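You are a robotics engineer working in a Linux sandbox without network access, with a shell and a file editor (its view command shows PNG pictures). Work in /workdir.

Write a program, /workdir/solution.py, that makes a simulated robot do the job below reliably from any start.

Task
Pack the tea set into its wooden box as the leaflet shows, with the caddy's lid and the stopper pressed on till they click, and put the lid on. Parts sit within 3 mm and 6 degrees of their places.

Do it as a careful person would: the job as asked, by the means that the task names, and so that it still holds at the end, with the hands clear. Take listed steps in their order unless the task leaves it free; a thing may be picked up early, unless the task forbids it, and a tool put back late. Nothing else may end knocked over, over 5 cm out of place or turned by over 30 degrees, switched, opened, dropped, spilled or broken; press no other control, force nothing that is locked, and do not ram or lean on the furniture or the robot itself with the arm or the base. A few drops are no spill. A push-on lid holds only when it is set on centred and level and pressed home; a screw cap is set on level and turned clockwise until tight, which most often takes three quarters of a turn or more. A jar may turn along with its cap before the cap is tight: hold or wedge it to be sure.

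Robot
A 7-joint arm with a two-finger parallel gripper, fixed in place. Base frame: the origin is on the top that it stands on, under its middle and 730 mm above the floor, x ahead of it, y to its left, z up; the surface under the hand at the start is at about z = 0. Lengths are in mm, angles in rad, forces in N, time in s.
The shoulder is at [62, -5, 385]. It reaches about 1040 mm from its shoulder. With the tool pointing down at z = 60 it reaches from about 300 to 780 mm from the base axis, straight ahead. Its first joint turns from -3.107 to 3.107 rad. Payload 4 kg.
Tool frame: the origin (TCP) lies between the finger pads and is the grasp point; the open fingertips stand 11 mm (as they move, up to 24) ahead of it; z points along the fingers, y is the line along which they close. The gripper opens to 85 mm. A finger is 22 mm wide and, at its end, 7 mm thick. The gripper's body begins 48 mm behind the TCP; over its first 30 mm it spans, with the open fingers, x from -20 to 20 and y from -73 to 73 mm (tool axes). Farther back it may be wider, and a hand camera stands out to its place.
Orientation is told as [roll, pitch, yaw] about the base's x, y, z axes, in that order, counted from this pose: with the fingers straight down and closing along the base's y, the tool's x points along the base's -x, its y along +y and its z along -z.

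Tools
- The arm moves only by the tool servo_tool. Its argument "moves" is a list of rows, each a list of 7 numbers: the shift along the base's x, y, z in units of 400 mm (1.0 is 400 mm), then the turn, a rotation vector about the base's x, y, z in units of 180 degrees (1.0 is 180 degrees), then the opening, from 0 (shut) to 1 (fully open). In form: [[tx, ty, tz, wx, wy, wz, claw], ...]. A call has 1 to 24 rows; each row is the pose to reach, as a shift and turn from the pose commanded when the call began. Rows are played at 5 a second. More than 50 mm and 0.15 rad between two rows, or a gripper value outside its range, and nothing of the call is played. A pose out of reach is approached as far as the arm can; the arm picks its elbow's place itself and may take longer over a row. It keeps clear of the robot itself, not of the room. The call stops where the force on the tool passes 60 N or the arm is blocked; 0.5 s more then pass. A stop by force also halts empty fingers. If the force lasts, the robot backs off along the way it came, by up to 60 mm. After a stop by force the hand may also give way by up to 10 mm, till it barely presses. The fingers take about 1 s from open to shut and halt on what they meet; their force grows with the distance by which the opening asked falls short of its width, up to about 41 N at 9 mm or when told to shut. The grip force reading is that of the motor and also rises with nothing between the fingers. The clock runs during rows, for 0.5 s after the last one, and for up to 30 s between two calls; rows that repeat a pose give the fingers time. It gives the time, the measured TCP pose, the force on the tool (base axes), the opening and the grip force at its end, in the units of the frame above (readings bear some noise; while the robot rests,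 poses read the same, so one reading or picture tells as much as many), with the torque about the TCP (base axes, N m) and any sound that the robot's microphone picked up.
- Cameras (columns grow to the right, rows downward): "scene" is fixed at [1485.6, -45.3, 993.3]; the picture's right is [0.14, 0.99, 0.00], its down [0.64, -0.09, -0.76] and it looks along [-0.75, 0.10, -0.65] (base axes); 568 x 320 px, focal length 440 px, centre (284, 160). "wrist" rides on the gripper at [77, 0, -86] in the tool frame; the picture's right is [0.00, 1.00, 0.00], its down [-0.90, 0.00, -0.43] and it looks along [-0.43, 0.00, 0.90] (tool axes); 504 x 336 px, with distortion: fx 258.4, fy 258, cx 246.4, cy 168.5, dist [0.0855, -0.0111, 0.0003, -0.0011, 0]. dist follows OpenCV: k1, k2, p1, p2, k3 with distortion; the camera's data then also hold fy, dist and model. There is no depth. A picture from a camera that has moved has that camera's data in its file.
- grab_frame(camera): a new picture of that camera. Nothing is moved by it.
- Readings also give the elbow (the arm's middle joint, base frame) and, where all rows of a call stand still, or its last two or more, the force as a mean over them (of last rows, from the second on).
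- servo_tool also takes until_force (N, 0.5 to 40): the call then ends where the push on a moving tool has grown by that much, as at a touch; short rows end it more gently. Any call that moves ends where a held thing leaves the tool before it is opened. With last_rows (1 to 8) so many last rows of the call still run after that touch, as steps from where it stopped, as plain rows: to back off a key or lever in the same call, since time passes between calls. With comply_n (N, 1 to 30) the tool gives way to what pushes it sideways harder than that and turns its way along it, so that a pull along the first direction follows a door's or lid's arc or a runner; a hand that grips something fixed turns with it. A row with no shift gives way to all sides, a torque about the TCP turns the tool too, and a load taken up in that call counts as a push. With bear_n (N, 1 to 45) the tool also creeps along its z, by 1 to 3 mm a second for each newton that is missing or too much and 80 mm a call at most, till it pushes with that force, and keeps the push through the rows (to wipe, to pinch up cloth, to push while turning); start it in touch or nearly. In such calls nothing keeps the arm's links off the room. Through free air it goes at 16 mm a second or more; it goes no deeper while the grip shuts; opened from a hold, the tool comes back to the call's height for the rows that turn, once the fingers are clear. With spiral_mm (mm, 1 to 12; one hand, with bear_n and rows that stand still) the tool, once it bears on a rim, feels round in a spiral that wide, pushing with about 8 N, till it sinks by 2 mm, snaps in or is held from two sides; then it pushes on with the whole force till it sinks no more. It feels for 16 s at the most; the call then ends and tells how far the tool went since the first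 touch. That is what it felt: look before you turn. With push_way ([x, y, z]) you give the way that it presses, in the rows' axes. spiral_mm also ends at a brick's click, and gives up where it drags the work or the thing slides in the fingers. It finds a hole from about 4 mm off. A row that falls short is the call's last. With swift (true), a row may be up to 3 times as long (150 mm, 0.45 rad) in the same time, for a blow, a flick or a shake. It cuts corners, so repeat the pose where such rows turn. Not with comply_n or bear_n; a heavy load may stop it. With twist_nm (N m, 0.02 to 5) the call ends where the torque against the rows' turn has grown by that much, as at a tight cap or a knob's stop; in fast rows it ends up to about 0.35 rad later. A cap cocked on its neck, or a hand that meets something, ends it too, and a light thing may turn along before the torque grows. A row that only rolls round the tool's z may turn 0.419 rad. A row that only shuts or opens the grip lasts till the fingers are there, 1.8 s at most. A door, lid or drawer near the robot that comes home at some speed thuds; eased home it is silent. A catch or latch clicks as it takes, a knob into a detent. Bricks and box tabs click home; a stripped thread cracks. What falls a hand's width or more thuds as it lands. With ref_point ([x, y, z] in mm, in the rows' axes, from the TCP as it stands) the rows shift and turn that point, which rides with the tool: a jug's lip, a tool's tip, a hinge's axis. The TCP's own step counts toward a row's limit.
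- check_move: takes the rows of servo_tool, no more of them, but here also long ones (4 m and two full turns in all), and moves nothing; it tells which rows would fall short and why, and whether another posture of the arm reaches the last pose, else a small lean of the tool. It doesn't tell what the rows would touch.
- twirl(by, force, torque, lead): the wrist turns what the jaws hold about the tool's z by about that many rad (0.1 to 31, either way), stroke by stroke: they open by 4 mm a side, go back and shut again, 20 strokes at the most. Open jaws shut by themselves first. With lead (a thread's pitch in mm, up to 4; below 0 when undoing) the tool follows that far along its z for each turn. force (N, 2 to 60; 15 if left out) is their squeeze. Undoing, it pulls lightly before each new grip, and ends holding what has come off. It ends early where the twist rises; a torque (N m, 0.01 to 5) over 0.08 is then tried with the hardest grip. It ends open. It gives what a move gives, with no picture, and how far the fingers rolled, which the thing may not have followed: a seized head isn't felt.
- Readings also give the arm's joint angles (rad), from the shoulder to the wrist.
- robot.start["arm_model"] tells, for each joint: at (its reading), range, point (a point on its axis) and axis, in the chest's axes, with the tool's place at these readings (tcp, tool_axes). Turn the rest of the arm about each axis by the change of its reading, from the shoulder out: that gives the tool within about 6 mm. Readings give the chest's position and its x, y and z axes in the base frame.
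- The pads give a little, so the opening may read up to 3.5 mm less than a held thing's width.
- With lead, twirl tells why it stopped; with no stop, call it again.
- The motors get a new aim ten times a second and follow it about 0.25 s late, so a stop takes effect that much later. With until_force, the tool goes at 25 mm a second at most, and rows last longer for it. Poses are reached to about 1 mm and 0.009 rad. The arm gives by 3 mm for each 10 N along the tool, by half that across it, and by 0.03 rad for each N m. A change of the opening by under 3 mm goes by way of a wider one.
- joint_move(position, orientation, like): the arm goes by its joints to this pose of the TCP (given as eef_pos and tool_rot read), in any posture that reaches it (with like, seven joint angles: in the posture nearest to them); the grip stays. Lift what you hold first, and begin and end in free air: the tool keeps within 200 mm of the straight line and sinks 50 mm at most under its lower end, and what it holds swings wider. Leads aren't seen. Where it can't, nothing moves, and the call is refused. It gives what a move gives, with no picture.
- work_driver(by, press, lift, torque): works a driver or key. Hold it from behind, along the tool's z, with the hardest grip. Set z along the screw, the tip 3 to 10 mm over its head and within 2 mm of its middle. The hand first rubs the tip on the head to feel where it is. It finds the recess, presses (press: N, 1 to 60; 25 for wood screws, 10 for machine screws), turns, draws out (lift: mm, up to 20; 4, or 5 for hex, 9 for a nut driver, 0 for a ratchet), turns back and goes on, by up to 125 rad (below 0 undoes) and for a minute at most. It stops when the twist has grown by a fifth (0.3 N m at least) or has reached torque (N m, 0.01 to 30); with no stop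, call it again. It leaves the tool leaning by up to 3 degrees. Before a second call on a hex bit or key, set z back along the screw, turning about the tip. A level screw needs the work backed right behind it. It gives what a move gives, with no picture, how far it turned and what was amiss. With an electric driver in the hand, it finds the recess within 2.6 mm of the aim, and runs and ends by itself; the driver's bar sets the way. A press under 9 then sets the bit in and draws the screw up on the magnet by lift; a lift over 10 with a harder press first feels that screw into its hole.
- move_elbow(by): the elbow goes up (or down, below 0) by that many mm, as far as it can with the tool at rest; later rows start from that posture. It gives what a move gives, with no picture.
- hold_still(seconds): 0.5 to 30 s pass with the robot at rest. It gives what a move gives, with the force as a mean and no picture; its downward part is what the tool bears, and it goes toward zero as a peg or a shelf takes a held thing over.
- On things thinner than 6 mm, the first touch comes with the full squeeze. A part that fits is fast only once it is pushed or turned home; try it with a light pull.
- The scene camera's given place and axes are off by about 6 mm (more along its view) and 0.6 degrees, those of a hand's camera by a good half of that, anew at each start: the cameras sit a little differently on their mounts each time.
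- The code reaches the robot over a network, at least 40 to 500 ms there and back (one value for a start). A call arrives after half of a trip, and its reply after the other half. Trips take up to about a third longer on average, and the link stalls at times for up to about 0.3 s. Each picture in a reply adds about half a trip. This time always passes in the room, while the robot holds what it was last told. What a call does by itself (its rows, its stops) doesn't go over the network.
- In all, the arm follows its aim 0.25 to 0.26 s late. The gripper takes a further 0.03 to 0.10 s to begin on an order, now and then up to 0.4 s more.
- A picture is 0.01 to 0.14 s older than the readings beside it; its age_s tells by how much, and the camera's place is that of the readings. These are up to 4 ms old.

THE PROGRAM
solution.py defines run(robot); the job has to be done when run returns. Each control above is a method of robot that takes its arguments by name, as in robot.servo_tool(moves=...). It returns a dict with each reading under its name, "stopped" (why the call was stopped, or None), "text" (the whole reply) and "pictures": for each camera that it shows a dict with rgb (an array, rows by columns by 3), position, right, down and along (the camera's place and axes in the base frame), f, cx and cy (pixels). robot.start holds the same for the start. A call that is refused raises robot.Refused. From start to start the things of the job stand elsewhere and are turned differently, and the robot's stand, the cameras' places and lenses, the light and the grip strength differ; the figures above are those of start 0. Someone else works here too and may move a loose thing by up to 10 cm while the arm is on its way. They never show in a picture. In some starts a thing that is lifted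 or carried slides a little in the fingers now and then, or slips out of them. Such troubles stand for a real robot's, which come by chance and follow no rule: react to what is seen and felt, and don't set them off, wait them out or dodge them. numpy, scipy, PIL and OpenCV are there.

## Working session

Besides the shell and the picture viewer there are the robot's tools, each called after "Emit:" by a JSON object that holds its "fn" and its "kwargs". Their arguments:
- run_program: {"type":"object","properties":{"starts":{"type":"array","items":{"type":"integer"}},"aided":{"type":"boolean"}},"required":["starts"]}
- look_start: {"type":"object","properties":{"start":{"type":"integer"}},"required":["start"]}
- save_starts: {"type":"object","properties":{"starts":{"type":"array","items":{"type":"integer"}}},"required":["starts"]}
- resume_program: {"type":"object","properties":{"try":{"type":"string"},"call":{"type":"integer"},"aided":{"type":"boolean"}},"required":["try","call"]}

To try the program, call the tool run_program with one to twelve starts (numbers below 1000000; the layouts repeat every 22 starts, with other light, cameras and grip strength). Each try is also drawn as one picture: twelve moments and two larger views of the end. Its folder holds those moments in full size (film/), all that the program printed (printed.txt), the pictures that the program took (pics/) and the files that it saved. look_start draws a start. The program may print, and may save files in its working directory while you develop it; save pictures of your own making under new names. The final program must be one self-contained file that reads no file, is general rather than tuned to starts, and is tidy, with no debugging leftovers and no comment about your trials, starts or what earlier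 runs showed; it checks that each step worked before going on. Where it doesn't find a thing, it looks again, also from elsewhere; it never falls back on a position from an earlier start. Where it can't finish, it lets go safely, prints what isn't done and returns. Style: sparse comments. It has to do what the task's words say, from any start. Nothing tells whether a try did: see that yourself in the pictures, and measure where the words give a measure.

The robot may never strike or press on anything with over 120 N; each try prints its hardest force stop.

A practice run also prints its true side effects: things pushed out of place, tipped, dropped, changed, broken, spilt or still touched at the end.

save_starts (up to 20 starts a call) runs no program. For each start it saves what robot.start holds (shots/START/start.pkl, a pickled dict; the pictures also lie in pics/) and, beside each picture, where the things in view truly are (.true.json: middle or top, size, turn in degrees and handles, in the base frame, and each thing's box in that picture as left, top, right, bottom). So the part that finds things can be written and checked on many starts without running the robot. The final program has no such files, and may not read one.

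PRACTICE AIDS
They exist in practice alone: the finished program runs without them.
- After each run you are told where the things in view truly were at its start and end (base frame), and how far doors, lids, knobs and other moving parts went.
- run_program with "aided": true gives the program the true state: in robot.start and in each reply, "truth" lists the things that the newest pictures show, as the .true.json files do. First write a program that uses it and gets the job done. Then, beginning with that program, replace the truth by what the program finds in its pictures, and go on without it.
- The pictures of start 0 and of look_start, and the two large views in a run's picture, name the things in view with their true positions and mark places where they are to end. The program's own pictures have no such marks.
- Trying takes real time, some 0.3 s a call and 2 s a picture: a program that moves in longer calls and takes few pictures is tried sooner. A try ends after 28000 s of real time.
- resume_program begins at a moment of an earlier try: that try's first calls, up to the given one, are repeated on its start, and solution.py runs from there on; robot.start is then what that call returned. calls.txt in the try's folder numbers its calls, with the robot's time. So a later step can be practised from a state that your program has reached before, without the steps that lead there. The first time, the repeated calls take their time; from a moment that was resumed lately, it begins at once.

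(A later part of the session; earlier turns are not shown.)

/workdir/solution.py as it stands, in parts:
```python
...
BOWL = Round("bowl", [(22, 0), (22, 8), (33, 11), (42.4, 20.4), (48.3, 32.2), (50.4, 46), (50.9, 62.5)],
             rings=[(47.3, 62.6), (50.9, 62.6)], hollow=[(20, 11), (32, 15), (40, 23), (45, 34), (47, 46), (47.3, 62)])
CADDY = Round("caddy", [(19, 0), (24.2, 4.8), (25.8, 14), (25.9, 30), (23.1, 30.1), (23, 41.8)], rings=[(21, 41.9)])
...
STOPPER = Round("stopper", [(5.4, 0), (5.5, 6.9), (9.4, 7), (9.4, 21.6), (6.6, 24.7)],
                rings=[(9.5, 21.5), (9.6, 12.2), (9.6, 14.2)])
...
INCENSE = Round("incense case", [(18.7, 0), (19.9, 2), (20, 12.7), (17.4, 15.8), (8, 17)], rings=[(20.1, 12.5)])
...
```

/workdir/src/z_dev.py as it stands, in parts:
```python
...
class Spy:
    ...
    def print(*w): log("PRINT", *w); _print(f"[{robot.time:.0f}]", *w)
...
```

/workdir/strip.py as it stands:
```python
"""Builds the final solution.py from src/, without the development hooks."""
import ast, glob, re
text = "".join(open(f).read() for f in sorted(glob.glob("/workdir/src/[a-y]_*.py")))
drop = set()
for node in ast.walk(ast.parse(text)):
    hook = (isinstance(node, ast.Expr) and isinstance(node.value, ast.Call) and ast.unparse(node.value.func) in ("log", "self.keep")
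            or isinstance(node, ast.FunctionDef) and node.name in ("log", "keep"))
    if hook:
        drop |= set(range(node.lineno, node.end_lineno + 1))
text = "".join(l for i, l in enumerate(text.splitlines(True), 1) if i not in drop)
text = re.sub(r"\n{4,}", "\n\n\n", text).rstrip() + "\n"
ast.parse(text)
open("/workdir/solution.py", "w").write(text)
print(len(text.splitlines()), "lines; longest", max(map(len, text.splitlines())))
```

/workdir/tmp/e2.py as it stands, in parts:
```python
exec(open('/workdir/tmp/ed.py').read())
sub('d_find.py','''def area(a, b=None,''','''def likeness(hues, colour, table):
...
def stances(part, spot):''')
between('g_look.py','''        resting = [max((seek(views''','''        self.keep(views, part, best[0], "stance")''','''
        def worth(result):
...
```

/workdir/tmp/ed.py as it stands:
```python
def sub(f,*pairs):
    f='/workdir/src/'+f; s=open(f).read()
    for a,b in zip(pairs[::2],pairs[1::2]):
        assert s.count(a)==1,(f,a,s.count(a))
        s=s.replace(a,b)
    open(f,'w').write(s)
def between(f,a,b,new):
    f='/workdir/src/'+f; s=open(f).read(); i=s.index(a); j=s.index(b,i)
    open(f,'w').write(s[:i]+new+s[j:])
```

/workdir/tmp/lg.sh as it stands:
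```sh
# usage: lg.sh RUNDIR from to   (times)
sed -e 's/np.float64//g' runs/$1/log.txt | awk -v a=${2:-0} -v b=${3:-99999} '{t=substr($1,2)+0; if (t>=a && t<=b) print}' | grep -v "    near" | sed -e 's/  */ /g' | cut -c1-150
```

```bash
cd /workdir; for r in 90 96 100 106; do echo == $r; awk '/DROP caddy/{f=1} f' runs/031_start$r/log.txt | grep "grip \|stances\|PRINT\|truth-est.*tilt\|seen\|DROP" | awk '{ if ($0 ~ /truth-est/) { if (p ~ /stances/) print } else print; p=$0 }' | sed 's/np.float64//g' | cut -c1-150 | head -44; done
```

```text
== 90
[234 #146] DROP caddy 6.0
[239 #149] PRINT Trying again: TEST drop.
[284 #175]   stances [0.47, 0.42, 0.46] [(0.35), (0.49), (0.46)]
[284 #175]       truth-est [0.62 0.51 0.13] tilt 71 90.0
[330 #198]   stances [0.45, 0.42, 0.48] [(0.33), (0.49), (0.48)]
[330 #198]       truth-est [ 0.84 -1.35  0.21] tilt 71 89.8
[365 #216]   stances [0.47, 0.46, 0.46] [(0.35), (0.52), (0.46)]
[365 #216]       truth-est [ 4.1  -1.01  0.04] tilt 71 89.8
[365 #216] grip caddy 9.66 7 [178.08 -10.    33.51]
[390 #222]   seen [ 3.44 -0.92  0.  ] 0.4
[390 #222] PRINT Trying again: the caddy is no longer where it was.
[437 #248]   stances [0.45, 0.41, 0.54] [(0.33), (0.49), (0.54)]
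[437 #248]       truth-est [ 0.87 -1.36  5.08] tilt 71 179.9
[437 #248] PRINT Trying again: the hand has no room to take the caddy.
[486 #271]   stances [0.48, 0.42, 0.47] [(0.36), (0.48), (0.47)]
[486 #271]       truth-est [ 3.64 -1.1   0.08] tilt 71 89.9
[534 #294]   stances [0.43, 0.42, 0.44] [(0.31), (0.48), (0.44)]
[534 #294]       truth-est [ 3.87 -1.08  0.08] tilt 71 89.8
[568 #312]   stances [0.44, 0.42, 0.47] [(0.32), (0.49), (0.47)]
[568 #312]       truth-est [ 4.   -1.16  0.16] tilt 71 89.9
[691 #408]   stances [0.44, 0.42, 0.5] [(0.32), (0.49), (0.5)]
[691 #408]       truth-est [ 0.49 -1.06  5.17] tilt 71 179.9
[691 #408] PRINT Trying again: the hand has no room to take the caddy.
[741 #431]   stances [0.45, 0.45, 0.49] [(0.33), (0.5), (0.49)]
[741 #431]       truth-est [ 4.18 -1.08  0.14] tilt 71 89.9
[789 #455]   stances [0.47, 0.41, 0.48] [(0.35), (0.48), (0.48)]
[789 #455]       truth-est [ 0.24 -1.06  5.14] tilt 71 180.0
[789 #455] PRINT Trying again: the hand has no room to take the caddy.
[789 #455] PRINT FAILED the caddy could not be packed
[830 #468] grip inner tray 9.48 7 [-48.17 -41.58   4.98]
[842 #474]   seen [0.22 0.   0.  ] 0.92
[847 #478]   seen [ 0.   -0.58  0.  ] 0.71
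[891 #513] DROP grip 9.59
[891 #513] grip incense case 9.59 7 [30. 60. 55.]
[902 #518]   seen [-0.29 -0.41  0.  ] 0.98
[906 #521]   seen [-0.14 -0.2   0.  ] 0.95
[927 #532] PRINT Trying again: a move was cut short (out of reach).
[974 #557] grip incense case 6.77 7 [ 0.   28.23 10.  ]
[984 #561]   seen [ 0.04  0.1  -0.  ] 0.97
[988 #564]   seen [ 0.26 -0.17 -0.  ] 0.95
[1026 #594] PRINT Not done: caddy, caddy lid.
== 96
[249 #164] DROP caddy 6.0
[254 #167] PRINT Trying again: TEST drop.
[300 #193]   stances [0.45, 0.45, 0.33] [(0.33), (0.45), (0.33)]
[300 #193]       truth-est [-0.37  0.21  0.21] tilt 89 90.0
[346 #216]   stances [0.43, 0.46, 0.38] [(0.31), (0.46), (0.38)]
[346 #216]       truth-est [ 2.84  0.   -0.03] tilt 89 90.1
[346 #216] grip caddy 8.72 7 [-177.99   30.     30.06]
[364 #221]   seen [ 3.7  -0.37 -0.  ] 0.58
[364 #221] PRINT Trying again: the caddy is no longer where it was.
[412 #248]   stances [0.47, 0.49, 0.38] [(0.35), (0.49), (0.38)]
[412 #248]       truth-est [ 2.52  0.38 -0.01] tilt 89 90.0
[412 #248] grip caddy 9.62 7 [179.31  10.    38.06]
[427 #253]   seen [ 3.01  0.74 -0.  ] 0.62
[430 #255]   seen [ 3.53  0.67 -0.  ] 0.68
[430 #255] PRINT Trying again: the caddy is no longer where it was.
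[478 #282]   stances [0.46, 0.46, 0.41] [(0.34), (0.46), (0.41)]
[478 #282]       truth-est [ 2.89 -0.02 -0.14] tilt 89 90.0
[478 #282] grip caddy 5.18 7 [-1.58 80.   56.55]
[497 #288]   seen [ 0.4  -0.88  0.  ] 0.62
[501 #291]   seen [ 0.52 -0.35  0.  ] 0.64
[556 #324]   stances [0.07, 0.1, 0.07] [(-0.05), (0.25), (0.07)]
[556 #324]       truth-est [39.54 19.26 -4.86] tilt 0 90.0
[615 #354]   stances [0.66, 0.43, 0.52] [(0.84), (0.49), (0.52)]
[615 #354]       truth-est [ 0.07 -0.29  0.23] tilt 0 0.7
[615 #354] grip caddy 5.42 7 [ 9.86 -6.84 15.54]
[630 #358]   seen [ 0.85 -0.09 -0.  ] 0.87
[633 #361]   seen [ 0.65 -0.73 -0.  ] 0.77
[674 #394] DROP grip 9.65
[674 #394] grip caddy lid 9.65 7 [-110.    0.   55.]
[688 #401]   seen [-0.88  0.6   0.  ] 0.69
[691 #403]   seen [0.51 0.08 0.  ] 0.62
[708 #414] PRINT Trying again: a move was cut short (out of reach).
[710 #416] PRINT While putting it back, a move was cut short (out of reach).
[712 #418] PRINT While putting it back, a move was cut short (out of reach).
[714 #420] PRINT While putting it back, a move was cut short (out of reach).
[757 #448] grip caddy lid 6.85 7 [ 0.    3.15 10.  ]
[770 #452]   seen [-0.78  0.9   0.  ] 0.79
[773 #454]   seen [-1.94  0.73 -0.  ] 0.7
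[904 #581] PRINT Trying again: the caddy lid does not go into its place.
[931 #600] grip caddy lid 6.85 7 [ 0.    3.17 10.  ]
[940 #604]   seen [0.77 0.16 0.  ] 0.86
[943 #606]   seen [-2.36 -0.04  0.  ] 0.66
[952 #615] PRINT Trying again: the caddy lid slid in the fingers.
[981 #635] grip caddy lid 6.85 7 [ 0.    3.18 10.  ]
== 100
[275 #146] DROP caddy 6.0
[280 #149] PRINT Trying again: TEST drop.
[334 #175]   stances [0.44, 0.42, 0.43] [(0.32), (0.51), (0.43)]
[334 #175]       truth-est [ 0.59 -0.04  0.34] tilt 89 89.6
[389 #199]   stances [0.45, 0.45, 0.44] [(0.33), (0.51), (0.44)]
[389 #199]       truth-est [ 2.76 -0.34  0.05] tilt 89 90.1
[389 #199] grip caddy 9.67 7 [-173.82    0.     33.78]
[407 #203]   seen [ 2.81 -1.45  0.  ] 0.6
[410 #205]   seen [ 3.14 -1.03  0.  ] 0.66
[479 #241]   stances [0.65, 0.42, 0.49] [(0.83), (0.42), (0.49)]
[479 #241]       truth-est [0.53 0.98 0.38] tilt 0 0.5
[479 #241] grip caddy 5.52 7 [  0.23 101.52  15.35]
[497 #245]   seen [-0.03  0.23  0.  ] 0.82
[502 #248]   seen [ 0.4   0.38 -0.  ] 0.71
[557 #281] DROP grip 9.77
[557 #281] grip caddy lid 9.77 7 [-30.   0.  35.]
[567 #286]   seen [-0.11 -0.42  0.  ] 0.66
[571 #288]   seen [-0.06 -0.26  0.  ] 0.73
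[588 #297] DROP caddy lid 54.41
[595 #300] PRINT Trying again: TEST drop.
[662 #336]   stances [0.44, 0.28, 0.57] [0.47, 0.28, 0.57]
[662 #336]       truth-est [ 0.34 -0.45 -1.19] tilt 180 177.4
[662 #336] grip caddy lid 9.52 7 [ 79.98 -60.    57.43]
[686 #343]   seen [-0.66 -2.91 -0.  ] 0.51
[691 #346]   seen [-1.24 -0.37  0.  ] 0.61
[772 #389]   stances [0.39, 0.28, 0.56] [0.42, 0.28, 0.56]
[772 #389]       truth-est [ 1.65 -0.88 -5.87] tilt 180 6.2
[772 #389] grip caddy lid 7.04 7 [-0.16 51.53 15.22]
[789 #393]   seen [ 0.24 -0.02 -0.  ] 0.79
[795 #397]   seen [ 0.16 -0.14  0.  ] 0.79
[814 #409] PRINT Trying again: the caddy lid slid in the fingers.
[857 #432] grip caddy lid 7.03 7 [-0.22 51.52 15.22]
[868 #436]   seen [-1.76  2.18 -0.  ] 0.71
[873 #439]   seen [-0.93  0.01 -0.  ] 0.81
[892 #451] PRINT Trying again: the caddy lid slid in the fingers.
[932 #473] grip caddy lid 7.03 7 [-39.95  51.53  16.16]
[945 #478]   seen [-0.   -0.39 -0.  ] 0.73
[951 #482]   seen [-1.24 -0.35  0.  ] 0.62
[1119 #618] PRINT Trying again: the caddy lid does not go into its place.
[1135 #626] PRINT FAILED the caddy lid could not be packed
[1173 #643] grip inner tray 9.7 7 [-44.86  51.53   4.99]
[1185 #649]   seen [-0.27  0.25  0.  ] 0.98
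[1189 #651]   seen [-0.21  0.07  0.  ] 0.87
[1246 #686] DROP grip 9.62
== 106
[236 #145] DROP caddy 6.0
[241 #148] PRINT Trying again: TEST drop.
[287 #175]   stances [0.43, 0.48, 0.45] [(0.31), (0.63), (0.45)]
[287 #175]       truth-est [ 1.01 -0.74  0.26] tilt 89 90.2
[287 #175] grip caddy 9.64 7 [26.55 10.   33.85]
[300 #179]   seen [-0.14 -0.63 -0.  ] 0.62
[304 #182]   seen [-0.29 -0.71  0.  ] 0.71
[354 #213]   stances [0.61, 0.4, 0.6] [(0.79), (0.4), (0.6)]
[354 #213]       truth-est [-0.02 -0.35  0.52] tilt 0 0.5
[354 #213] grip caddy 5.28 7 [  0.27 -42.78  15.5 ]
[372 #217]   seen [ 0.24 -0.22  0.  ] 0.82
[375 #219]   seen [ 0.53 -0.37 -0.  ] 0.75
[419 #253] DROP grip 9.59
[419 #253] grip caddy lid 9.59 7 [30. 30. 35.]
[425 #257]   seen [-0.17  0.16  0.  ] 0.8
[429 #260]   seen [ 0.33 -0.37  0.  ] 0.75
[445 #270] DROP caddy lid 55.84
[450 #273] PRINT Trying again: TEST drop.
[511 #309]   stances [0.42, 0.29, 0.57] [0.45, 0.29, 0.57]
[511 #309]       truth-est [ 0.74 -0.27 -0.19] tilt 180 180.0
[511 #309] grip caddy lid 9.46 7 [-110.02   80.     54.95]
[534 #317]   seen [ 0.87  1.56 -0.  ] 0.59
[538 #320]   seen [ 0.06  0.89 -0.  ] 0.63
[607 #363]   stances [0.42, 0.26, 0.57] [0.45, 0.26, 0.57]
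[607 #363]       truth-est [-0.02  0.1  -3.58] tilt 180 4.1
[607 #363] grip caddy lid 6.74 7 [ 0.06  7.22 12.44]
[623 #367]   seen [-0.68  2.56  0.  ] 0.85
[626 #369]   seen [-1.51  2.61  0.  ] 0.78
[751 #497] PRINT Trying again: the caddy lid does not go into its place.
[783 #519] grip caddy lid 6.74 7 [ 0.07  7.21 12.44]
[792 #523]   seen [1.11 0.9  0.  ] 0.83
[795 #525]   seen [0.68 0.88 0.  ] 0.65
[808 #536] PRINT Trying again: the caddy lid slid in the fingers.
[840 #557] grip caddy lid 6.75 7 [ 0.11  7.22 12.44]
[850 #561]   seen [0.26 0.73 0.  ] 0.8
[853 #564]   seen [-0.07  0.55  0.  ] 0.67
[868 #576] PRINT Trying again: the caddy lid slid in the fingers.
[898 #596] grip caddy lid 6.75 7 [30.08  7.21 13.64]
[908 #600]   seen [0.08 0.04 0.  ] 0.7
[912 #604]   seen [-0.6  -0.62  0.  ] 0.63
[1038 #732] PRINT Trying again: the caddy lid does not go into its place.
[1049 #738] PRINT FAILED the caddy lid could not be packed
[1078 #754] grip inner tray 9.46 7 [-43.98 -42.8    4.97]
[1088 #760]   seen [ 0.23 -0.02  0.  ] 0.98
```

```bash
cd /workdir; for r in 90 96 100 106; do echo == $r; awk '/DROP grip/{n++} /grip inner tray/{f=1} f' runs/031_start$r/log.txt | grep "grip \|stances\|PRINT\|truth-est.*tilt\|DROP\|STOP\|placed" | awk '{ if ($0 ~ /truth-est/) { l=$0; if (p ~ /stances/) print } else print; p=$0 } END {print l}' | sed 's/np.float64//g' | cut -c1-170 | tail -16; done
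```

```text
== 90
[830 #468] grip inner tray 9.48 7 [-48.17 -41.58   4.98]
[885 #507] placed inner tray [-0.28  0.94  0.   -0.    0.   -0.19] False
[891 #513] DROP grip 9.59
[891 #513] grip incense case 9.59 7 [30. 60. 55.]
[927 #532] PRINT Trying again: a move was cut short (out of reach).
[974 #557] placed incense case [ 228.85 -165.07  -99.98   -0.27    0.05 -138.42] False
[974 #557] grip incense case 6.77 7 [ 0.   28.23 10.  ]
[1025 #593] placed incense case [ 0.    0.97  0.   -0.    0.   -0.18] False
[1026 #594] PRINT Not done: caddy, caddy lid.
[1025 #593]       truth-est [ 0.13 -0.55  0.53] tilt 0 0.2
== 96
[1328 #903] grip incense case 9.65 7 [-30.    30.    34.99]
[1356 #920] DROP incense case 60.2
[1361 #923] PRINT Trying again: TEST drop.
[1414 #959]   stances [0.36, 0.34, 0.89] [0.39, 0.34, 0.89]
[1414 #959]       truth-est [-0.19 -0.3  -0.93] tilt 177 179.8
[1414 #959] placed incense case [ 212.01  -35.93  -82.56 -164.99   71.51   -0.28] False
[1414 #959] grip incense case 4.37 7 [-30.02 -80.    34.85]
[1482 #999]   stances [0.34, 0.75, 0.36] [0.37, 0.75, 0.36]
[1482 #999]       truth-est [-0.92 -0.64 -0.32] tilt 90 90.1
[1482 #999] grip incense case 8.96 7 [-77.67  20.    35.07]
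[1546 #1036]   stances [0.99, 0.25, 0.54] [1.02, 0.25, 0.54]
[1546 #1036]       truth-est [ 0.04 -0.84  0.42] tilt 0 0.1
[1546 #1036] grip incense case 6.78 7 [10.   33.12 10.07]
[1596 #1068] placed incense case [ 1.26 -0.11 -0.   -0.    0.   -0.04] False
[1598 #1069] PRINT Not done: caddy lid.
[1596 #1068]       truth-est [-0.43 -0.16  0.51] tilt 0 0.0
== 100
[1173 #643] grip inner tray 9.7 7 [-44.86  51.53   4.99]
[1237 #680] placed inner tray [-0.53  0.22  0.    0.   -0.   -0.  ] False
[1246 #686] DROP grip 9.62
[1246 #686] grip incense case 9.62 7 [60. 30. 35.]
[1283 #705]       STOP stopped in row 9: the arm was blocked; the commanded pose is now the measured one [0.0, -0.3, -0.7] [554.6, 92.2, 64.2] [-0.443, 1.658, -0.155, 2.1
[1283 #705] PRINT Trying again: a move was cut short (stopped in row 9: the arm was blocked; the commanded pose is now the measured one).
[1311 #713] PRINT While putting it back, a move was cut short (out of reach).
[1352 #738] placed incense case [ 296.15 -128.32  -99.99   -0.01    0.02  128.52] False
[1352 #738] grip incense case 6.52 7 [ 10.   -18.51  10.  ]
[1416 #775] placed incense case [-0.21  0.15 -0.    0.   -0.   -0.  ] False
[1419 #776] PRINT Not done: caddy lid.
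[1416 #775]       truth-est [ 0.12 -0.19  0.52] tilt 0 0.0
== 106
[1132 #796] grip incense case 9.5 7 [-20.  60.  35.]
[1166 #814] DROP incense case 59.17
[1171 #817] PRINT Trying again: TEST drop.
[1237 #856]   stances [0.44, 0.31, 0.89] [0.47, 0.31, 0.89]
[1237 #856]       truth-est [-0.88 -0.02 -0.83] tilt 176 179.8
[1237 #856] placed incense case [ 202.06  -91.77  -82.68 -167.44   65.63    0.23] False
[1237 #856] grip incense case 9.5 7 [110.02  80.    55.23]
[1303 #897]   stances [0.34, 0.87, 0.28] [0.37, 0.87, 0.28]
[1303 #897]       truth-est [-0.36 -1.04  0.13] tilt 90 89.9
[1303 #897] grip incense case 9.76 7 [-100.93    0.     34.89]
[1371 #937]   stances [1.0, 0.26, 0.55] [1.03, 0.26, 0.55]
[1371 #937]       truth-est [-0.07 -0.98  0.55] tilt 0 0.0
[1371 #937] grip incense case 6.77 7 [-19.99  37.06  10.  ]
[1429 #975] placed incense case [ 0.62 -0.22 -0.   -0.    0.   -0.12] False
[1430 #976] PRINT Not done: caddy lid.
[1429 #975]       truth-est [-0.54 -0.43  0.49] tilt 0 0.0
```

```bash
cd /workdir; python3 strip.py; python3 tmp/lint.py; wc -l solution.py; grep -n "log(\|keep(\|pickle\|open(\|truth\|TEST" solution.py; diff old/final_025.py solution.py
```

```text
1962 lines; longest 120
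unused local edges {'eye'}
unused local edges {'eye'}
log( 365 red, green, blue = cv2.split(np.log(self.image + 12))
while  831 """A path on which the wrist circles the base while the hand's twist changes by that much."""
while  864 while at < marks[-1]:
while  1240 while choices and len(chosen) < count:
1962 solution.py
365:        red, green, blue = cv2.split(np.log(self.image + 12))
138c138
<         tipped = [turn(y=angle) @ shift(z=-self.height / 2) for angle in np.radians(np.arange(76, 105))]
---
>         tipped = [turn(y=angle) @ shift(z=-self.height / 2) for angle in np.radians(np.arange(35, 110))]
140c140,141
<         self.lying = raised(tipped[np.argmin(depths)], min(depths))
---
>         depth, stable = min((depths[i], i) for i in range(1, len(depths) - 1) if depths[i] == min(depths[i - 1:i + 2]))
>         self.lying = raised(tipped[stable], depth)
568a570,574
> def likeness(hues, colour, table):
>     mean, spread = np.array(COLOURS[colour], np.float32)
>     return np.exp(-0.5 * ((hues - (mean + table)) ** 2 @ spread ** -2))
> 
> 
609a616
> TOPPLED_CADDY = spot("black", 28, 20, border=(14, 22))
624,625c631
<         mean, spread = np.array(COLOURS[colour], np.float32)
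<         mean, points = mean + self.table, np.dstack([self.knots, np.full(self.knots.shape[:2], self.level + z)])
---
>         points = np.dstack([self.knots, np.full(self.knots.shape[:2], self.level + z)])
628c634
<             likeness = np.exp(-0.5 * ((view.hues - mean) ** 2 @ spread ** -2))
---
>             alike = likeness(view.hues, colour, self.table)
630c636
<             total += view.sample(pixels, np.dstack([likeness * view.clear, view.clear]).astype(np.float32))
---
>             total += view.sample(pixels, np.dstack([alike * view.clear, view.clear]).astype(np.float32))
633c639
<     def matches(self, shape, count):
---
>     def matches(self, shape, marks, count):
635d640
<         marks = MARKS[shape]
661c666
< def find(shape, views, table, centre, reach, rest):
---
> def find(shape, marks, views, table, centre, reach, rest):
666c671
<     for score, x, y, yaw in chart.matches(shape, 4):
---
>     for score, x, y, yaw in chart.matches(shape, marks, 4):
677a683,694
> def tea_shown(views, pose):
>     """From 1 where the pictures show the caddy's green top as the pose has it, to -1 where they do not."""
>     top = apply(pose, np.vstack([circle(radius, CADDY.height, count=12)[:, :3] for radius in (6, 12, 17)]))
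>     votes = []
>     for view in views:
>         pixels = view.project(top)
>         red, blue, _ = view.sample(pixels[None], view.hues)[0].T
>         facing = np.clip(3 * unit(view.eye - top[0]) @ pose[:3, 2], 0, 1)
>         votes.append(facing * np.mean(view.shows(pixels) * np.where((red < 0.05) & (blue < -0.4), 1, -1)))
>     return np.clip(sum(votes), -1, 1)
> 
> 
1016,1017c1033,1040
<     """0 for upright, 1 for lying, 2 for upside down."""
<     return int(round(lean_of(pose) / (PI / 2)))
---
>     """0 for upright or leaning, 1 for lying, 2 for upside down."""
>     return int(np.digitize(lean_of(pose), (1.0, 2.35)))
> 
> 
> def backed_off(pose, far, part_pose):
>     """The hand's pose drawn back from a part: out along the axis of a leaning one, then straight up."""
>     way = UP if stance_of(part_pose) else part_pose[:3, 2]
>     return shift(*way * min(far, 28)) @ raised(pose, max(0, far - 28))
1121,1122c1144,1145
<     def merit(self, pose, points, without, enough):
<         """How well the hand can come straight down to this pose: its room in mm, less a little for awkwardness."""
---
>     def merit(self, pose, points, part, part_pose, enough):
>         """How well the hand can come down to this pose at the part: its room in mm, less a little for awkwardness."""
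1131c1154
<             room = min(room, self.clearance(placed + height * UP, without, enough))
---
>             room = min(room, self.clearance(apply(backed_off(pose, height, part_pose), points), (part,), enough))
1153c1176,1177
<                 here = [self.merit(start, taking, (part,), 12.0) - 2 - dislike(start, gap, shunned) for start in starts]
---
>                 here = [self.merit(start, taking, part, source, 12.0) - 2 - dislike(start, gap, shunned)
>                         for start in starts]
1156c1180
<                     there = [self.merit(end, leaving, (part,), 8.0) for end, _ in ends]
---
>                     there = [self.merit(end, leaving, part, goal, 8.0) for end, goal in ends]
1183a1208,1209
>         grips = [grip for grip in grips if any(self.merit(pose @ grip, points, part, spot, 8.0) > 1
>                                                for spot in spots for pose in spun(part, spot))] or grips
1187c1213
<             merits = np.array([max(self.merit(other @ grip, points, (part,), 12.0)
---
>             merits = np.array([max(self.merit(other @ grip, points, part, pose, 12.0)
1311c1337
<         self.held = self.in_hand = self.table = None
---
>         self.held = self.in_hand = self.fallen = self.table = None
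1408c1434,1436
<         found = find(shape, views, self.table, centre, reach, self.scene.rest)
---
>         found = find(shape, MARKS[shape], views, self.table, centre, reach, self.scene.rest)
>         if shape is self.fallen is CADDY:
>             found += find(shape, TOPPLED_CADDY, views, self.table, centre, reach, self.scene.rest)
1411c1439
<                 break
---
>                 continue
1458c1486
<         if shape.spins and (shape is STOPPER or support < 0.55):
---
>         if shape.spins and (shape in (STOPPER, self.fallen) or support < (0.75 if shape is BOWL else 0.55)):
1470c1498,1503
<         resting = [max((seek(views, part, pose, (span, span, 0, 0, 0, 0.15 * (stance_of(pose) == 1)),
---
> 
>         def worth(result):
>             pose, support = result
>             return support + 0.03 * (stance_of(pose) == 0) + (0.15 * tea_shown(views, pose) if part is CADDY else 0)
> 
>         resting = [max((seek(views, part, pose, (span, span, 0, 0, 0, 0.15 * (len(poses) > 1)),
1472c1505
<                         for pose in poses), key=lambda result: result[1])
---
>                         for pose in poses), key=worth)
1474c1507,1508
<         loose = [loosened(views, part, pose, support, close=True) for pose, support in resting]
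---
>         unsure = max(support for _, support in resting) < 0.78
>         loose = [loosened(views, part, pose, support, close=True) for pose, support in resting if unsure]
1477c1511
<         best = max(resting + loose, key=lambda result: result[1] + 0.03 * (stance_of(result[0]) == 0))
---
>         best = max(resting + loose, key=worth)
1563c1597
<         self.origin = self.mark = None
---
>         self.grip = self.origin = self.mark = self.tray_yaw = None
1611c1645
<         self.travel(within_reach(raised(grip.start, 80)))
---
>         self.travel(within_reach(backed_off(grip.start, 80, self.poses[part])))
1619c1653
<             goal = raised(grip.start, height)
---
>             goal = backed_off(grip.start, height, self.poses[part])
1637a1672
>         self.grip = grip
1712a1748
>         self.fallen = None
1757c1793
<             aim = shift(*offset) @ target
---
>             aim = target @ shift(y=offset[0]) if step.part is SCOOP else shift(*offset) @ target
1821a1858,1864
>     def orient_lid(self):
>         """The lid looks alike both ways round; its front is taken to lie as the inner tray's did."""
>         pose = self.poses[LID]
>         front = yaw_of(self.poses[BOX]) if self.scene.over(BOX, pose[:3, 3]) else self.tray_yaw
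>         if abs(wrap(yaw_of(pose) - front)) > PI / 2:
>             self.poses[LID] = pose @ turn(z=PI)
> 
1824a1868,1871
>         if part is TRAY and self.tray_yaw is None:
>             self.tray_yaw = yaw_of(self.poses[TRAY])
>         if part is LID:
>             self.orient_lid()
1832c1879
<         grip = self.prepare(part, [goal, goal @ turn(z=PI)] if part is LID else [goal])
---
>         grip = self.prepare(part, [goal, goal @ turn(z=PI)] if part is LID and self.attempt > 3 else [goal])
1865c1912
<             pose, self.held = arm.aim @ self.in_hand, None
---
>             pose, self.held, self.fallen = arm.aim @ self.in_hand, None, part
1879a1927
>         """Tries a step several times; a trouble that comes again is met with another grip."""
1880a1929
>         troubles = set()
1881a1931
>             self.grip = None
1887a1938,1940
>                 if self.grip and str(trouble) in troubles:
>                     self.shunned.append(self.grip)
>                 troubles.add(str(trouble))
```

```bash
cd /workdir; cat > tmp/e3.py <<'E'
exec(open('/workdir/tmp/ed.py').read())
sub('g_look.py','''        if shape.spins and (shape in (STOPPER, self.fallen) or support < (0.75 if shape is BOWL else 0.55)):
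''','''        doubtful = shape is STOPPER or (shape is self.fallen and shape in (CADDY, INCENSE))
        if shape.spins and (doubtful or support < (0.75 if shape is BOWL else 0.55)):
''')
E
python3 tmp/e3.py; grep -h "loosened bowl" runs/029*/log.txt | awk '{print $0}' | cut -c1-120 | head -14; grep -h -A1 "stances" runs/029*/log.txt | grep -v "^--" | cut -c1-90 | head -40; python3 strip.py; python3 tmp/lint.py; cp solution.py old/final_032.py; rm -rf old/src_032; cp -r src old/src_032
```

```text
[135 #84]   loosened bowl [ 710.99 -124.41    4.  ] 0.94 [ 710.76 -124.32    4.32] 0.26 0.94
[194 #123]   loosened bowl [439.04  16.49   7.96] 0.91 [439.37  15.53   8.92] 0.95 0.92
[146 #86]   loosened bowl [660.58 -78.13   4.  ] 0.9 [660.03 -78.01   3.69] 0.56 0.9
[197 #120]   loosened bowl [439.19 252.89   7.92] 0.85 [438.54 253.47   7.84] 1.02 0.84
[140 #84]   loosened bowl [ 821.47 -218.62    0.  ] 0.99 [ 821.56 -218.56   -0.01] 0.11 0.99
[188 #115]   loosened bowl [468.44  41.45   7.97] 0.95 [468.58  41.03   8.24] 0.43 0.95
[130 #82]   loosened bowl [ 907.22 -113.93   -0.  ] 0.99 [ 907.26 -113.88   -0.2 ] 0.07 1.0
[177 #115]   loosened bowl [454.21  24.94   7.92] 0.98 [453.96  24.9    7.67] 0.27 0.98
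[134 #83]   loosened bowl [ 656.29 -136.94    4.  ] 0.95 [ 656.13 -136.75    3.85] 0.25 0.95
[188 #121]   loosened bowl [363.43 143.54   7.99] 0.97 [363.31 143.47   7.82] 0.14 0.97
[138 #80]   loosened bowl [ 832.15 -103.48    0.  ] 0.86 [829.13 -99.67   1.5 ] 5.41 0.99
[190 #115]   loosened bowl [424.27  75.87   8.01] 0.9 [424.42  75.83   7.93] 0.28 0.91
[145 #85]   loosened bowl [591.03 -81.27   4.  ] 0.95 [590.51 -80.98   4.2 ] 0.7 0.94
[197 #119]   loosened bowl [336.34 125.37   8.58] 0.87 [336.31 125.17   8.84] 0.2 0.88
[899 #560]   stances [0.84, 0.35, 0.6]
[899 #560]   loosened stopper [ 864.84 -207.02   -0.13] 0.84 [ 864.49 -206.36   -1.14] 2.5
[479 #314]   stances [0.5, 0.4, 0.71]
[479 #314]   loosened stopper [609.9  228.93  -0.24] 0.5 [608.27 229.41  -2.96] 2.16 0.67
[560 #357]   stances [0.32, 0.72, 0.32]
[560 #357]   loosened stopper [602.04 -50.23   3.95] 0.32 [598.49 -50.39  -1.16] 6.9 0.45
[623 #394]   stances [0.8, 0.37, 0.47]
[623 #394]   loosened stopper [619.33 -68.02   4.11] 0.8 [618.93 -68.32   4.16] 1.64 0.8
[474 #317]   stances [0.46, 0.45, 0.77]
[474 #317]   loosened stopper [648.21 129.26  -0.48] 0.46 [647.51 129.49  -3.34] 1.49 0.7
[553 #360]   stances [0.34, 0.7, 0.46]
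[553 #360]   loosened stopper [700.3   19.42   3.87] 0.34 [700.87  17.04  -0.84] 6.01 0.48
[621 #399]   stances [0.73, 0.37, 0.44]
[621 #399]   loosened stopper [722.34  -4.35   4.17] 0.73 [722.26  -4.5    4.56] 0.9 0.79
[453 #313]   stances [0.78, 0.4, 0.52]
[453 #313]   loosened stopper [701.86 -51.72   4.02] 0.78 [701.78 -51.53   4.09] 0.68 0.8
[453 #308]   stances [0.78, 0.39, 0.51]
[453 #308]   loosened stopper [772.78  75.16   0.02] 0.78 [772.53  75.82   0.2 ] 1.99 0.79
[482 #306]   stances [0.44, 0.76, 0.44]
[482 #306]   loosened stopper [698.89 128.61   3.96] 0.44 [701.35 129.1   -2.54] 8.23 0.58
[557 #343]   stances [0.37, 0.72, 0.41]
[557 #343]   loosened stopper [586.17 -23.62   3.96] 0.37 [587.14 -23.33  -0.85] 8.28 0.53
[645 #385]   stances [0.77, 0.4, 0.56]
[645 #385]   loosened stopper [587.52 -24.56   3.94] 0.77 [586.97 -24.75   4.03] 1.86 0.77
[518 #318]   stances [0.32, 0.62, 0.4]
[518 #318]   loosened stopper [385.83 -47.06   4.01] 0.32 [383.25 -46.51  -3.63] 7.27 0.48
[602 #355]   stances [0.31, 0.73, 0.32]
[602 #355]   loosened stopper [593.09 -74.34   3.9 ] 0.31 [594.96 -76.96  -3.84] 4.45 0.48
[670 #394]   stances [0.79, 0.35, 0.41]
[670 #394]   loosened stopper [613.26 -54.67   4.42] 0.79 [613.08 -54.47   4.69] 1.06 0.84
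[621 #448]   stances [0.87, 0.46, 0.59]
[621 #448]   loosened stopper [911.44 -13.48   0.06] 0.87 [912.22 -13.73   0.25] 2.51 0.93
[570 #376]   stances [0.73, 0.33, 0.43]
[570 #376]   loosened stopper [510.08  44.65   4.46] 0.73 [509.36  44.76   4.96] 2.43 0.79
[466 #316]   stances [0.75, 0.37, 0.47]
[466 #316]   loosened stopper [509.95 272.97  -0.05] 0.75 [509.8  272.79  -0.1 ] 0.78 0.75
[482 #317]   stances [0.78, 0.34, 0.48]
[482 #317]   loosened stopper [518.78 348.4   -0.18] 0.78 [518.66 348.96  -0.31] 2.12 0.81
[622 #413]   stances [0.15, 0.43, 0.22]
[622 #413]   loosened whisk tube [ 783.4  -166.95   -0.01] 0.15 [ 782.86 -166.     -0.72] 
1963 lines; longest 120
unused local edges {'eye'}
unused local edges {'eye'}
log( 365 red, green, blue = cv2.split(np.log(self.image + 12))
while  831 """A path on which the wrist circles the base while the hand's twist changes by that much."""
while  864 while at < marks[-1]:
while  1240 while choices and len(chosen) < count:
```

```bash
cd /workdir; python3 -c "import solution; print(solution.run)"
```

```text
<function run at 0x7f4a882a5120>
```

Emit:
{"fn": "run_program", "kwargs": {"starts": [110,111,113,118,120,121,126,128,130,131,124,117]}}

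```text
start 110: the program ran to its end; ended at 993 s after 646 calls; force stops 0; side effects: none; picture: runs/032_start110/film.png
truly, at the start (base frame, mm): wooden tea set box middle [388.0, 100.0, 67.0], turned -60.0 degrees; black lacquer caddy middle [578.0, -80.0, 25.0], turned 135.0 degrees; blue and white napkin tube middle [607.0, 173.0, 26.0], turned -136.0 degrees; pale inner tray middle [275.0, 420.0, 17.0], turned 130.0 degrees; green sweets gourd middle [696.0, -45.0, 36.0], turned -116.0 degrees; brown whisk tube middle [734.0, -238.0, 29.0], turned -55.0 degrees; travel tea bowl middle [656.0, -136.0, 35.0], turned 135.0 degrees; small bamboo whisk middle [767.0, -9.0, 47.0], turned -46.0 degrees; bamboo tea scoop middle [539.0, -161.0, 17.0], turned 135.0 degrees; wooden box lid middle [131.0, 298.0, 21.0], turned 130.0 degrees; yellow incense case middle [501.0, 291.0, 9.0], turned -38.0 degrees; black caddy lid middle [682.0, 62.0, 14.0], turned 75.0 degrees; straw stopper middle [772.0, 76.0, 13.0], turned 152.0 degrees; red utensil tray middle [631.0, -69.0, 7.0], turned 135.0 degrees; tea set leaflet middle [334.0, -286.0, 133.0], turned 126.0 degrees
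truly, at the end (base frame, mm): wooden tea set box middle [388.0, 100.0, 67.0], turned -60.0 degrees; wooden box lid middle [388.0, 100.0, 145.0], turned -60.0 degrees; red utensil tray middle [631.0, -69.0, 7.0], turned 135.0 degrees
Trying again: the caddy lid is no longer where it was.
The tea set is packed and the lid is on.

start 111: the program ran to its end; ended at 1125 s after 750 calls; force stops 0; side effects: none; picture: runs/032_start111/film.png
truly, at the start (base frame, mm): wooden tea set box middle [392.0, 115.0, 67.0], turned 130.0 degrees; black lacquer caddy middle [613.0, -44.0, 25.0], turned 135.0 degrees; blue and white napkin tube middle [758.0, 161.0, 26.0], turned -131.0 degrees; pale inner tray middle [295.0, 454.0, 17.0], turned 132.0 degrees; green sweets gourd middle [485.0, 361.0, 32.0], turned 39.0 degrees; brown whisk tube middle [631.0, 86.0, 33.0], turned 110.0 degrees; travel tea bowl middle [831.0, -102.0, 33.0], turned -141.0 degrees; small bamboo whisk middle [692.0, -67.0, 47.0], turned 65.0 degrees; bamboo tea scoop middle [574.0, -126.0, 17.0], turned 135.0 degrees; wooden box lid middle [156.0, 328.0, 21.0], turned 132.0 degrees; yellow incense case middle [574.0, 183.0, 9.0], turned 124.0 degrees; black caddy lid middle [563.0, 5.0, 14.0], turned 135.0 degrees; straw stopper middle [701.0, 132.0, 13.0], turned 141.0 degrees; red utensil tray middle [666.0, -34.0, 7.0], turned 135.0 degrees; tea set leaflet middle [380.0, -245.0, 133.0], turned 143.0 degrees
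truly, at the end (base frame, mm): wooden tea set box middle [392.0, 115.0, 67.0], turned 130.0 degrees; wooden box lid middle [391.0, 115.0, 145.0], turned 129.0 degrees; red utensil tray middle [666.0, -34.0, 7.0], turned 135.0 degrees
Trying again: the caddy slid in the fingers.
The tea set is packed and the lid is on.

start 113: the program ran to its end; ended at 1287 s after 767 calls; force stops 0; side effects: none; picture: runs/032_start113/film.png
truly, at the start (base frame, mm): wooden tea set box middle [298.0, 160.0, 67.0], turned 139.0 degrees; black lacquer caddy middle [589.0, 78.0, 25.0], turned 21.0 degrees; blue and white napkin tube middle [740.0, 91.0, 26.0], turned 75.0 degrees; pale inner tray middle [188.0, 515.0, 17.0], turned 131.0 degrees; green sweets gourd middle [498.0, 209.0, 32.0], turned -41.0 degrees; brown whisk tube middle [726.0, 2.0, 33.0], turned -161.0 degrees; travel tea bowl middle [592.0, -82.0, 35.0], turned 136.0 degrees; small bamboo whisk middle [522.0, 30.0, 47.0], turned 108.0 degrees; bamboo tea scoop middle [476.0, -108.0, 17.0], turned 136.0 degrees; wooden box lid middle [47.0, 390.0, 21.0], turned 131.0 degrees; yellow incense case middle [452.0, 280.0, 9.0], turned -106.0 degrees; black caddy lid middle [441.0, 4.0, 14.0], turned -63.0 degrees; straw stopper middle [383.0, -43.0, 13.0], turned 41.0 degrees
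truly, at the end (base frame, mm): wooden tea set box middle [298.0, 160.0, 67.0], turned 139.0 degrees; wooden box lid middle [298.0, 160.0, 145.0], turned 140.0 degrees; red utensil tray middle [566.0, -15.0, 7.0], turned 136.0 degrees
Trying again: the hand touched something beside the stopper.
The tea set is packed and the lid is on.

start 118: the program ran to its end; ended at 1040 s after 645 calls; force stops 0; side effects: none; picture: runs/032_start118/film.png
truly, at the start (base frame, mm): wooden tea set box middle [332.0, 181.0, 67.0], turned 133.0 degrees; black lacquer caddy middle [648.0, 185.0, 25.0], turned -7.0 degrees; blue and white napkin tube middle [762.0, 84.0, 30.0], turned 173.0 degrees; pale inner tray middle [241.0, 535.0, 17.0], turned 135.0 degrees; green sweets gourd middle [437.0, 339.0, 32.0], turned -130.0 degrees; brown whisk tube middle [632.0, -25.0, 33.0], turned 3.0 degrees; travel tea bowl middle [791.0, -91.0, 31.0], turned -17.0 degrees; small bamboo whisk middle [529.0, 329.0, 43.0], turned -17.0 degrees; bamboo tea scoop middle [504.0, -55.0, 17.0], turned 135.0 degrees; wooden box lid middle [109.0, 402.0, 21.0], turned 135.0 degrees; yellow incense case middle [582.0, 105.0, 13.0], turned 75.0 degrees; black caddy lid middle [547.0, 21.0, 14.0], turned 111.0 degrees; straw stopper middle [460.0, 422.0, 13.0], turned 155.0 degrees; red lid tray middle [171.0, 464.0, 7.0], turned 135.0 degrees
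truly, at the end (base frame, mm): wooden tea set box middle [332.0, 181.0, 67.0], turned 133.0 degrees; wooden box lid middle [331.0, 181.0, 145.0], turned 133.0 degrees; red utensil tray middle [595.0, 37.0, 7.0], turned 135.0 degrees
Trying again: the caddy is no longer where it was.
The tea set is packed and the lid is on.

start 120: the program ran to its end; ended at 1148 s after 725 calls; force stops 0; side effects: none; picture: runs/032_start120/film.png
truly, at the start (base frame, mm): wooden tea set box middle [247.0, -143.0, 67.0], turned 84.0 degrees; black lacquer caddy middle [303.0, -397.0, 25.0], turned 23.0 degrees; blue and white napkin tube middle [520.0, -249.0, 26.0], turned -14.0 degrees; pale inner tray middle [432.0, 145.0, 17.0], turned 90.0 degrees; green sweets gourd middle [455.0, -632.0, 32.0], turned -98.0 degrees; brown whisk tube middle [456.0, -548.0, 33.0], turned 165.0 degrees; travel tea bowl middle [317.0, -510.0, 35.0], turned 90.0 degrees; small bamboo whisk middle [155.0, -324.0, 43.0], turned -135.0 degrees; bamboo tea scoop middle [217.0, -446.0, 17.0], turned 90.0 degrees; wooden box lid middle [244.0, 145.0, 21.0], turned 90.0 degrees; yellow incense case middle [452.0, -184.0, 9.0], turned -162.0 degrees; black caddy lid middle [297.0, -658.0, 10.0], turned 38.0 degrees; straw stopper middle [382.0, -37.0, 13.0], turned -39.0 degrees
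truly, at the end (base frame, mm): wooden tea set box middle [247.0, -143.0, 67.0], turned 84.0 degrees; wooden box lid middle [247.0, -142.0, 145.0], turned 84.0 degrees; red lid tray middle [332.0, 145.0, 7.0], turned 90.0 degrees
The tea set is packed and the lid is on.

start 121: the program ran to its end; ended at 1049 s after 626 calls; force stops 0; side effects: none; picture: runs/032_start121/film.png
truly, at the start (base frame, mm): wooden tea set box middle [373.0, 154.0, 67.0], turned 144.0 degrees; black lacquer caddy middle [737.0, -134.0, 21.0], turned 93.0 degrees; blue and white napkin tube middle [708.0, 53.0, 30.0], turned 104.0 degrees; pale inner tray middle [258.0, 492.0, 17.0], turned 128.0 degrees; green sweets gourd middle [566.0, 207.0, 32.0], turned -35.0 degrees; brown whisk tube middle [788.0, 4.0, 33.0], turned 17.0 degrees; travel tea bowl middle [655.0, -66.0, 35.0], turned 135.0 degrees; small bamboo whisk middle [535.0, 325.0, 43.0], turned 160.0 degrees; bamboo tea scoop middle [539.0, -91.0, 17.0], turned 135.0 degrees; wooden box lid middle [110.0, 375.0, 21.0], turned 128.0 degrees; yellow incense case middle [591.0, 288.0, 9.0], turned -92.0 degrees; black caddy lid middle [589.0, 33.0, 14.0], turned -106.0 degrees; straw stopper middle [414.0, 356.0, 13.0], turned -15.0 degrees; tea set leaflet middle [349.0, -226.0, 133.0], turned 140.0 degrees; red utensil tray middle [631.0, 1.0, 7.0], turned 135.0 degrees
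truly, at the end (base frame, mm): wooden tea set box middle [373.0, 154.0, 67.0], turned 144.0 degrees; wooden box lid middle [374.0, 154.0, 145.0], turned 144.0 degrees; red utensil tray middle [631.0, 1.0, 7.0], turned 135.0 degrees
The tea set is packed and the lid is on.

start 126: the program ran to its end; ended at 1032 s after 645 calls; force stops 0; side effects: none; picture: runs/032_start126/film.png
truly, at the start (base frame, mm): wooden tea set box middle [333.0, 115.0, 67.0], turned 136.0 degrees; black lacquer caddy middle [495.0, -37.0, 25.0], turned 168.0 degrees; blue and white napkin tube middle [402.0, -102.0, 26.0], turned 119.0 degrees; pale inner tray middle [222.0, 474.0, 17.0], turned 136.0 degrees; green sweets gourd middle [686.0, 61.0, 36.0], turned 138.0 degrees; brown whisk tube middle [741.0, -128.0, 29.0], turned -110.0 degrees; travel tea bowl middle [620.0, -101.0, 35.0], turned 135.0 degrees; small bamboo whisk middle [500.0, 148.0, 43.0], turned 132.0 degrees; bamboo tea scoop middle [504.0, -126.0, 17.0], turned 135.0 degrees; wooden box lid middle [92.0, 338.0, 21.0], turned 136.0 degrees; yellow incense case middle [468.0, 311.0, 9.0], turned 179.0 degrees; black caddy lid middle [542.0, 62.0, 14.0], turned -111.0 degrees; straw stopper middle [502.0, 213.0, 13.0], turned -55.0 degrees; red utensil tray middle [595.0, -34.0, 7.0], turned 135.0 degrees; red lid tray middle [153.0, 401.0, 7.0], turned 136.0 degrees
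truly, at the end (base frame, mm): wooden tea set box middle [333.0, 115.0, 67.0], turned 136.0 degrees; wooden box lid middle [333.0, 116.0, 145.0], turned 136.0 degrees; red utensil tray middle [595.0, -34.0, 7.0], turned 135.0 degrees
The tea set is packed and the lid is on.

start 128: the program ran to its end; ended at 1227 s after 856 calls; force stops 0; side effects: none; picture: runs/032_start128/film.png
truly, at the start (base frame, mm): wooden tea set box middle [328.0, 172.0, 67.0], turned 137.0 degrees; black lacquer caddy middle [510.0, 42.0, 25.0], turned -14.0 degrees; blue and white napkin tube middle [679.0, 129.0, 30.0], turned 30.0 degrees; pale inner tray middle [223.0, 541.0, 17.0], turned 136.0 degrees; green sweets gourd middle [453.0, 255.0, 32.0], turned -134.0 degrees; brown whisk tube middle [727.0, -119.0, 29.0], turned 74.0 degrees; travel tea bowl middle [620.0, -30.0, 35.0], turned 135.0 degrees; small bamboo whisk middle [487.0, 321.0, 43.0], turned 31.0 degrees; bamboo tea scoop middle [504.0, -55.0, 17.0], turned 135.0 degrees; wooden box lid middle [93.0, 406.0, 21.0], turned 136.0 degrees; yellow incense case middle [548.0, 249.0, 9.0], turned 135.0 degrees; black caddy lid middle [384.0, 370.0, 10.0], turned 8.0 degrees; straw stopper middle [713.0, 185.0, 13.0], turned -55.0 degrees; red utensil tray middle [595.0, 37.0, 7.0], turned 135.0 degrees; tea set leaflet middle [316.0, -185.0, 133.0], turned 131.0 degrees
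truly, at the end (base frame, mm): wooden tea set box middle [328.0, 172.0, 67.0], turned 137.0 degrees; wooden box lid middle [328.0, 172.0, 145.0], turned 137.0 degrees; red utensil tray middle [595.0, 37.0, 7.0], turned 135.0 degrees
Trying again: the bowl is no longer where it was.
Trying again: the gourd does not go into its place.
The tea set is packed and the lid is on.

start 130: the program ran to its end; ended at 1460 s after 921 calls; force stops 0; side effects: none; picture: runs/032_start130/film.png
truly, at the start (base frame, mm): wooden tea set box middle [352.0, 143.0, 67.0], turned 136.0 degrees; black lacquer caddy middle [576.0, 70.0, 25.0], turned 28.0 degrees; blue and white napkin tube middle [616.0, 125.0, 30.0], turned -120.0 degrees; pale inner tray middle [277.0, 482.0, 17.0], turned 131.0 degrees; green sweets gourd middle [573.0, -35.0, 36.0], turned 159.0 degrees; brown whisk tube middle [766.0, 133.0, 29.0], turned 43.0 degrees; travel tea bowl middle [723.0, -71.0, 35.0], turned -64.0 degrees; small bamboo whisk middle [775.0, 10.0, 47.0], turned -41.0 degrees; bamboo tea scoop middle [540.0, -97.0, 17.0], turned 134.0 degrees; wooden box lid middle [135.0, 358.0, 21.0], turned 131.0 degrees; yellow incense case middle [527.0, 173.0, 9.0], turned 141.0 degrees; black caddy lid middle [499.0, 248.0, 10.0], turned -157.0 degrees; straw stopper middle [634.0, 246.0, 13.0], turned -175.0 degrees; tea set leaflet middle [336.0, -212.0, 133.0], turned 134.0 degrees; red utensil tray middle [632.0, -6.0, 7.0], turned 134.0 degrees
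truly, at the end (base frame, mm): wooden tea set box middle [352.0, 143.0, 67.0], turned 136.0 degrees; wooden box lid middle [352.0, 144.0, 145.0], turned 137.0 degrees
Trying again: a move was cut short (stopped in row 8: the held thing left the tool; the commanded pose is now the measured one).
Trying again: the whisk had to be found anew.
Trying again: the fingers missed the whisk.
Trying again: the hand touched something beside the whisk.
Trying again: the fingers missed the whisk.
Trying again: the box had to be found anew.
The tea set is packed and the lid is on.

start 131: the program ran to its end; ended at 992 s after 663 calls; force stops 0; side effects: none; picture: runs/032_start131/film.png
truly, at the start (base frame, mm): wooden tea set box middle [425.0, 72.0, 67.0], turned 130.0 degrees; black lacquer caddy middle [586.0, 253.0, 21.0], turned -129.0 degrees; blue and white napkin tube middle [738.0, 22.0, 30.0], turned -85.0 degrees; pale inner tray middle [342.0, 414.0, 17.0], turned 127.0 degrees; green sweets gourd middle [506.0, 290.0, 32.0], turned 106.0 degrees; brown whisk tube middle [848.0, -155.0, 29.0], turned 40.0 degrees; travel tea bowl middle [726.0, -136.0, 35.0], turned 135.0 degrees; small bamboo whisk middle [634.0, 192.0, 43.0], turned 178.0 degrees; bamboo tea scoop middle [610.0, -161.0, 17.0], turned 135.0 degrees; wooden box lid middle [191.0, 302.0, 21.0], turned 127.0 degrees; yellow incense case middle [561.0, 170.0, 9.0], turned -40.0 degrees; black caddy lid middle [599.0, -30.0, 14.0], turned 135.0 degrees; straw stopper middle [863.0, -52.0, 17.0], turned 161.0 degrees; red utensil tray middle [701.0, -69.0, 7.0], turned 135.0 degrees; red lid tray middle [261.0, 355.0, 7.0], turned 127.0 degrees
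truly, at the end (base frame, mm): wooden tea set box middle [424.0, 72.0, 67.0], turned 131.0 degrees; wooden box lid middle [425.0, 72.0, 145.0], turned 130.0 degrees; red utensil tray middle [701.0, -69.0, 7.0], turned 135.0 degrees; tea set leaflet middle [403.0, -269.0, 133.0], turned 145.0 degrees
The tea set is packed and the lid is on.

start 124: the program ran to its end; ended at 1225 s after 738 calls; force stops 0; side effects: none; picture: runs/032_start124/film.png
truly, at the start (base frame, mm): wooden tea set box middle [402.0, 217.0, 67.0], turned -136.0 degrees; black lacquer caddy middle [277.0, 69.0, 21.0], turned -129.0 degrees; blue and white napkin tube middle [782.0, -85.0, 26.0], turned 36.0 degrees; pale inner tray middle [276.0, 492.0, 17.0], turned 133.0 degrees; green sweets gourd middle [459.0, 401.0, 32.0], turned 24.0 degrees; brown whisk tube middle [715.0, 109.0, 33.0], turned 76.0 degrees; travel tea bowl middle [661.0, -78.0, 35.0], turned 137.0 degrees; small bamboo whisk middle [716.0, -7.0, 47.0], turned 166.0 degrees; bamboo tea scoop middle [545.0, -107.0, 17.0], turned 137.0 degrees; wooden box lid middle [137.0, 365.0, 21.0], turned 133.0 degrees; yellow incense case middle [612.0, 43.0, 13.0], turned 163.0 degrees; black caddy lid middle [509.0, 14.0, 14.0], turned 104.0 degrees; straw stopper middle [609.0, 229.0, 13.0], turned -121.0 degrees; red utensil tray middle [634.0, -12.0, 7.0], turned 137.0 degrees
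truly, at the end (base frame, mm): wooden tea set box middle [402.0, 217.0, 67.0], turned -136.0 degrees; wooden box lid middle [402.0, 217.0, 145.0], turned -136.0 degrees; red lid tray middle [202.0, 425.0, 7.0], turned 133.0 degrees
The tea set is packed and the lid is on.

start 117: the program ran to its end; ended at 1232 s after 709 calls; force stops 0; side effects: none; picture: runs/032_start117/film.png
truly, at the start (base frame, mm): wooden tea set box middle [401.0, 119.0, 67.0], turned 134.0 degrees; black lacquer caddy middle [833.0, -145.0, 21.0], turned -114.0 degrees; blue and white napkin tube middle [596.0, 197.0, 26.0], turned 71.0 degrees; pale inner tray middle [296.0, 463.0, 17.0], turned 131.0 degrees; green sweets gourd middle [769.0, 52.0, 36.0], turned 5.0 degrees; brown whisk tube middle [646.0, 92.0, 33.0], turned -156.0 degrees; travel tea bowl middle [691.0, -101.0, 35.0], turned 135.0 degrees; small bamboo whisk middle [486.0, 373.0, 43.0], turned 94.0 degrees; bamboo tea scoop middle [575.0, -126.0, 17.0], turned 135.0 degrees; wooden box lid middle [155.0, 339.0, 21.0], turned 131.0 degrees; yellow incense case middle [543.0, 163.0, 9.0], turned 158.0 degrees; black caddy lid middle [564.0, 5.0, 14.0], turned 135.0 degrees; straw stopper middle [510.0, 273.0, 13.0], turned -45.0 degrees; red lid tray middle [221.0, 397.0, 7.0], turned 131.0 degrees
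truly, at the end (base frame, mm): wooden tea set box middle [400.0, 119.0, 67.0], turned 134.0 degrees; wooden box lid middle [400.0, 118.0, 145.0], turned 134.0 degrees; red utensil tray middle [666.0, -34.0, 7.0], turned 135.0 degrees
Trying again: the caddy slid in the fingers.
Trying again: the caddy lid is no longer where it was.
The tea set is packed and the lid is on.
```

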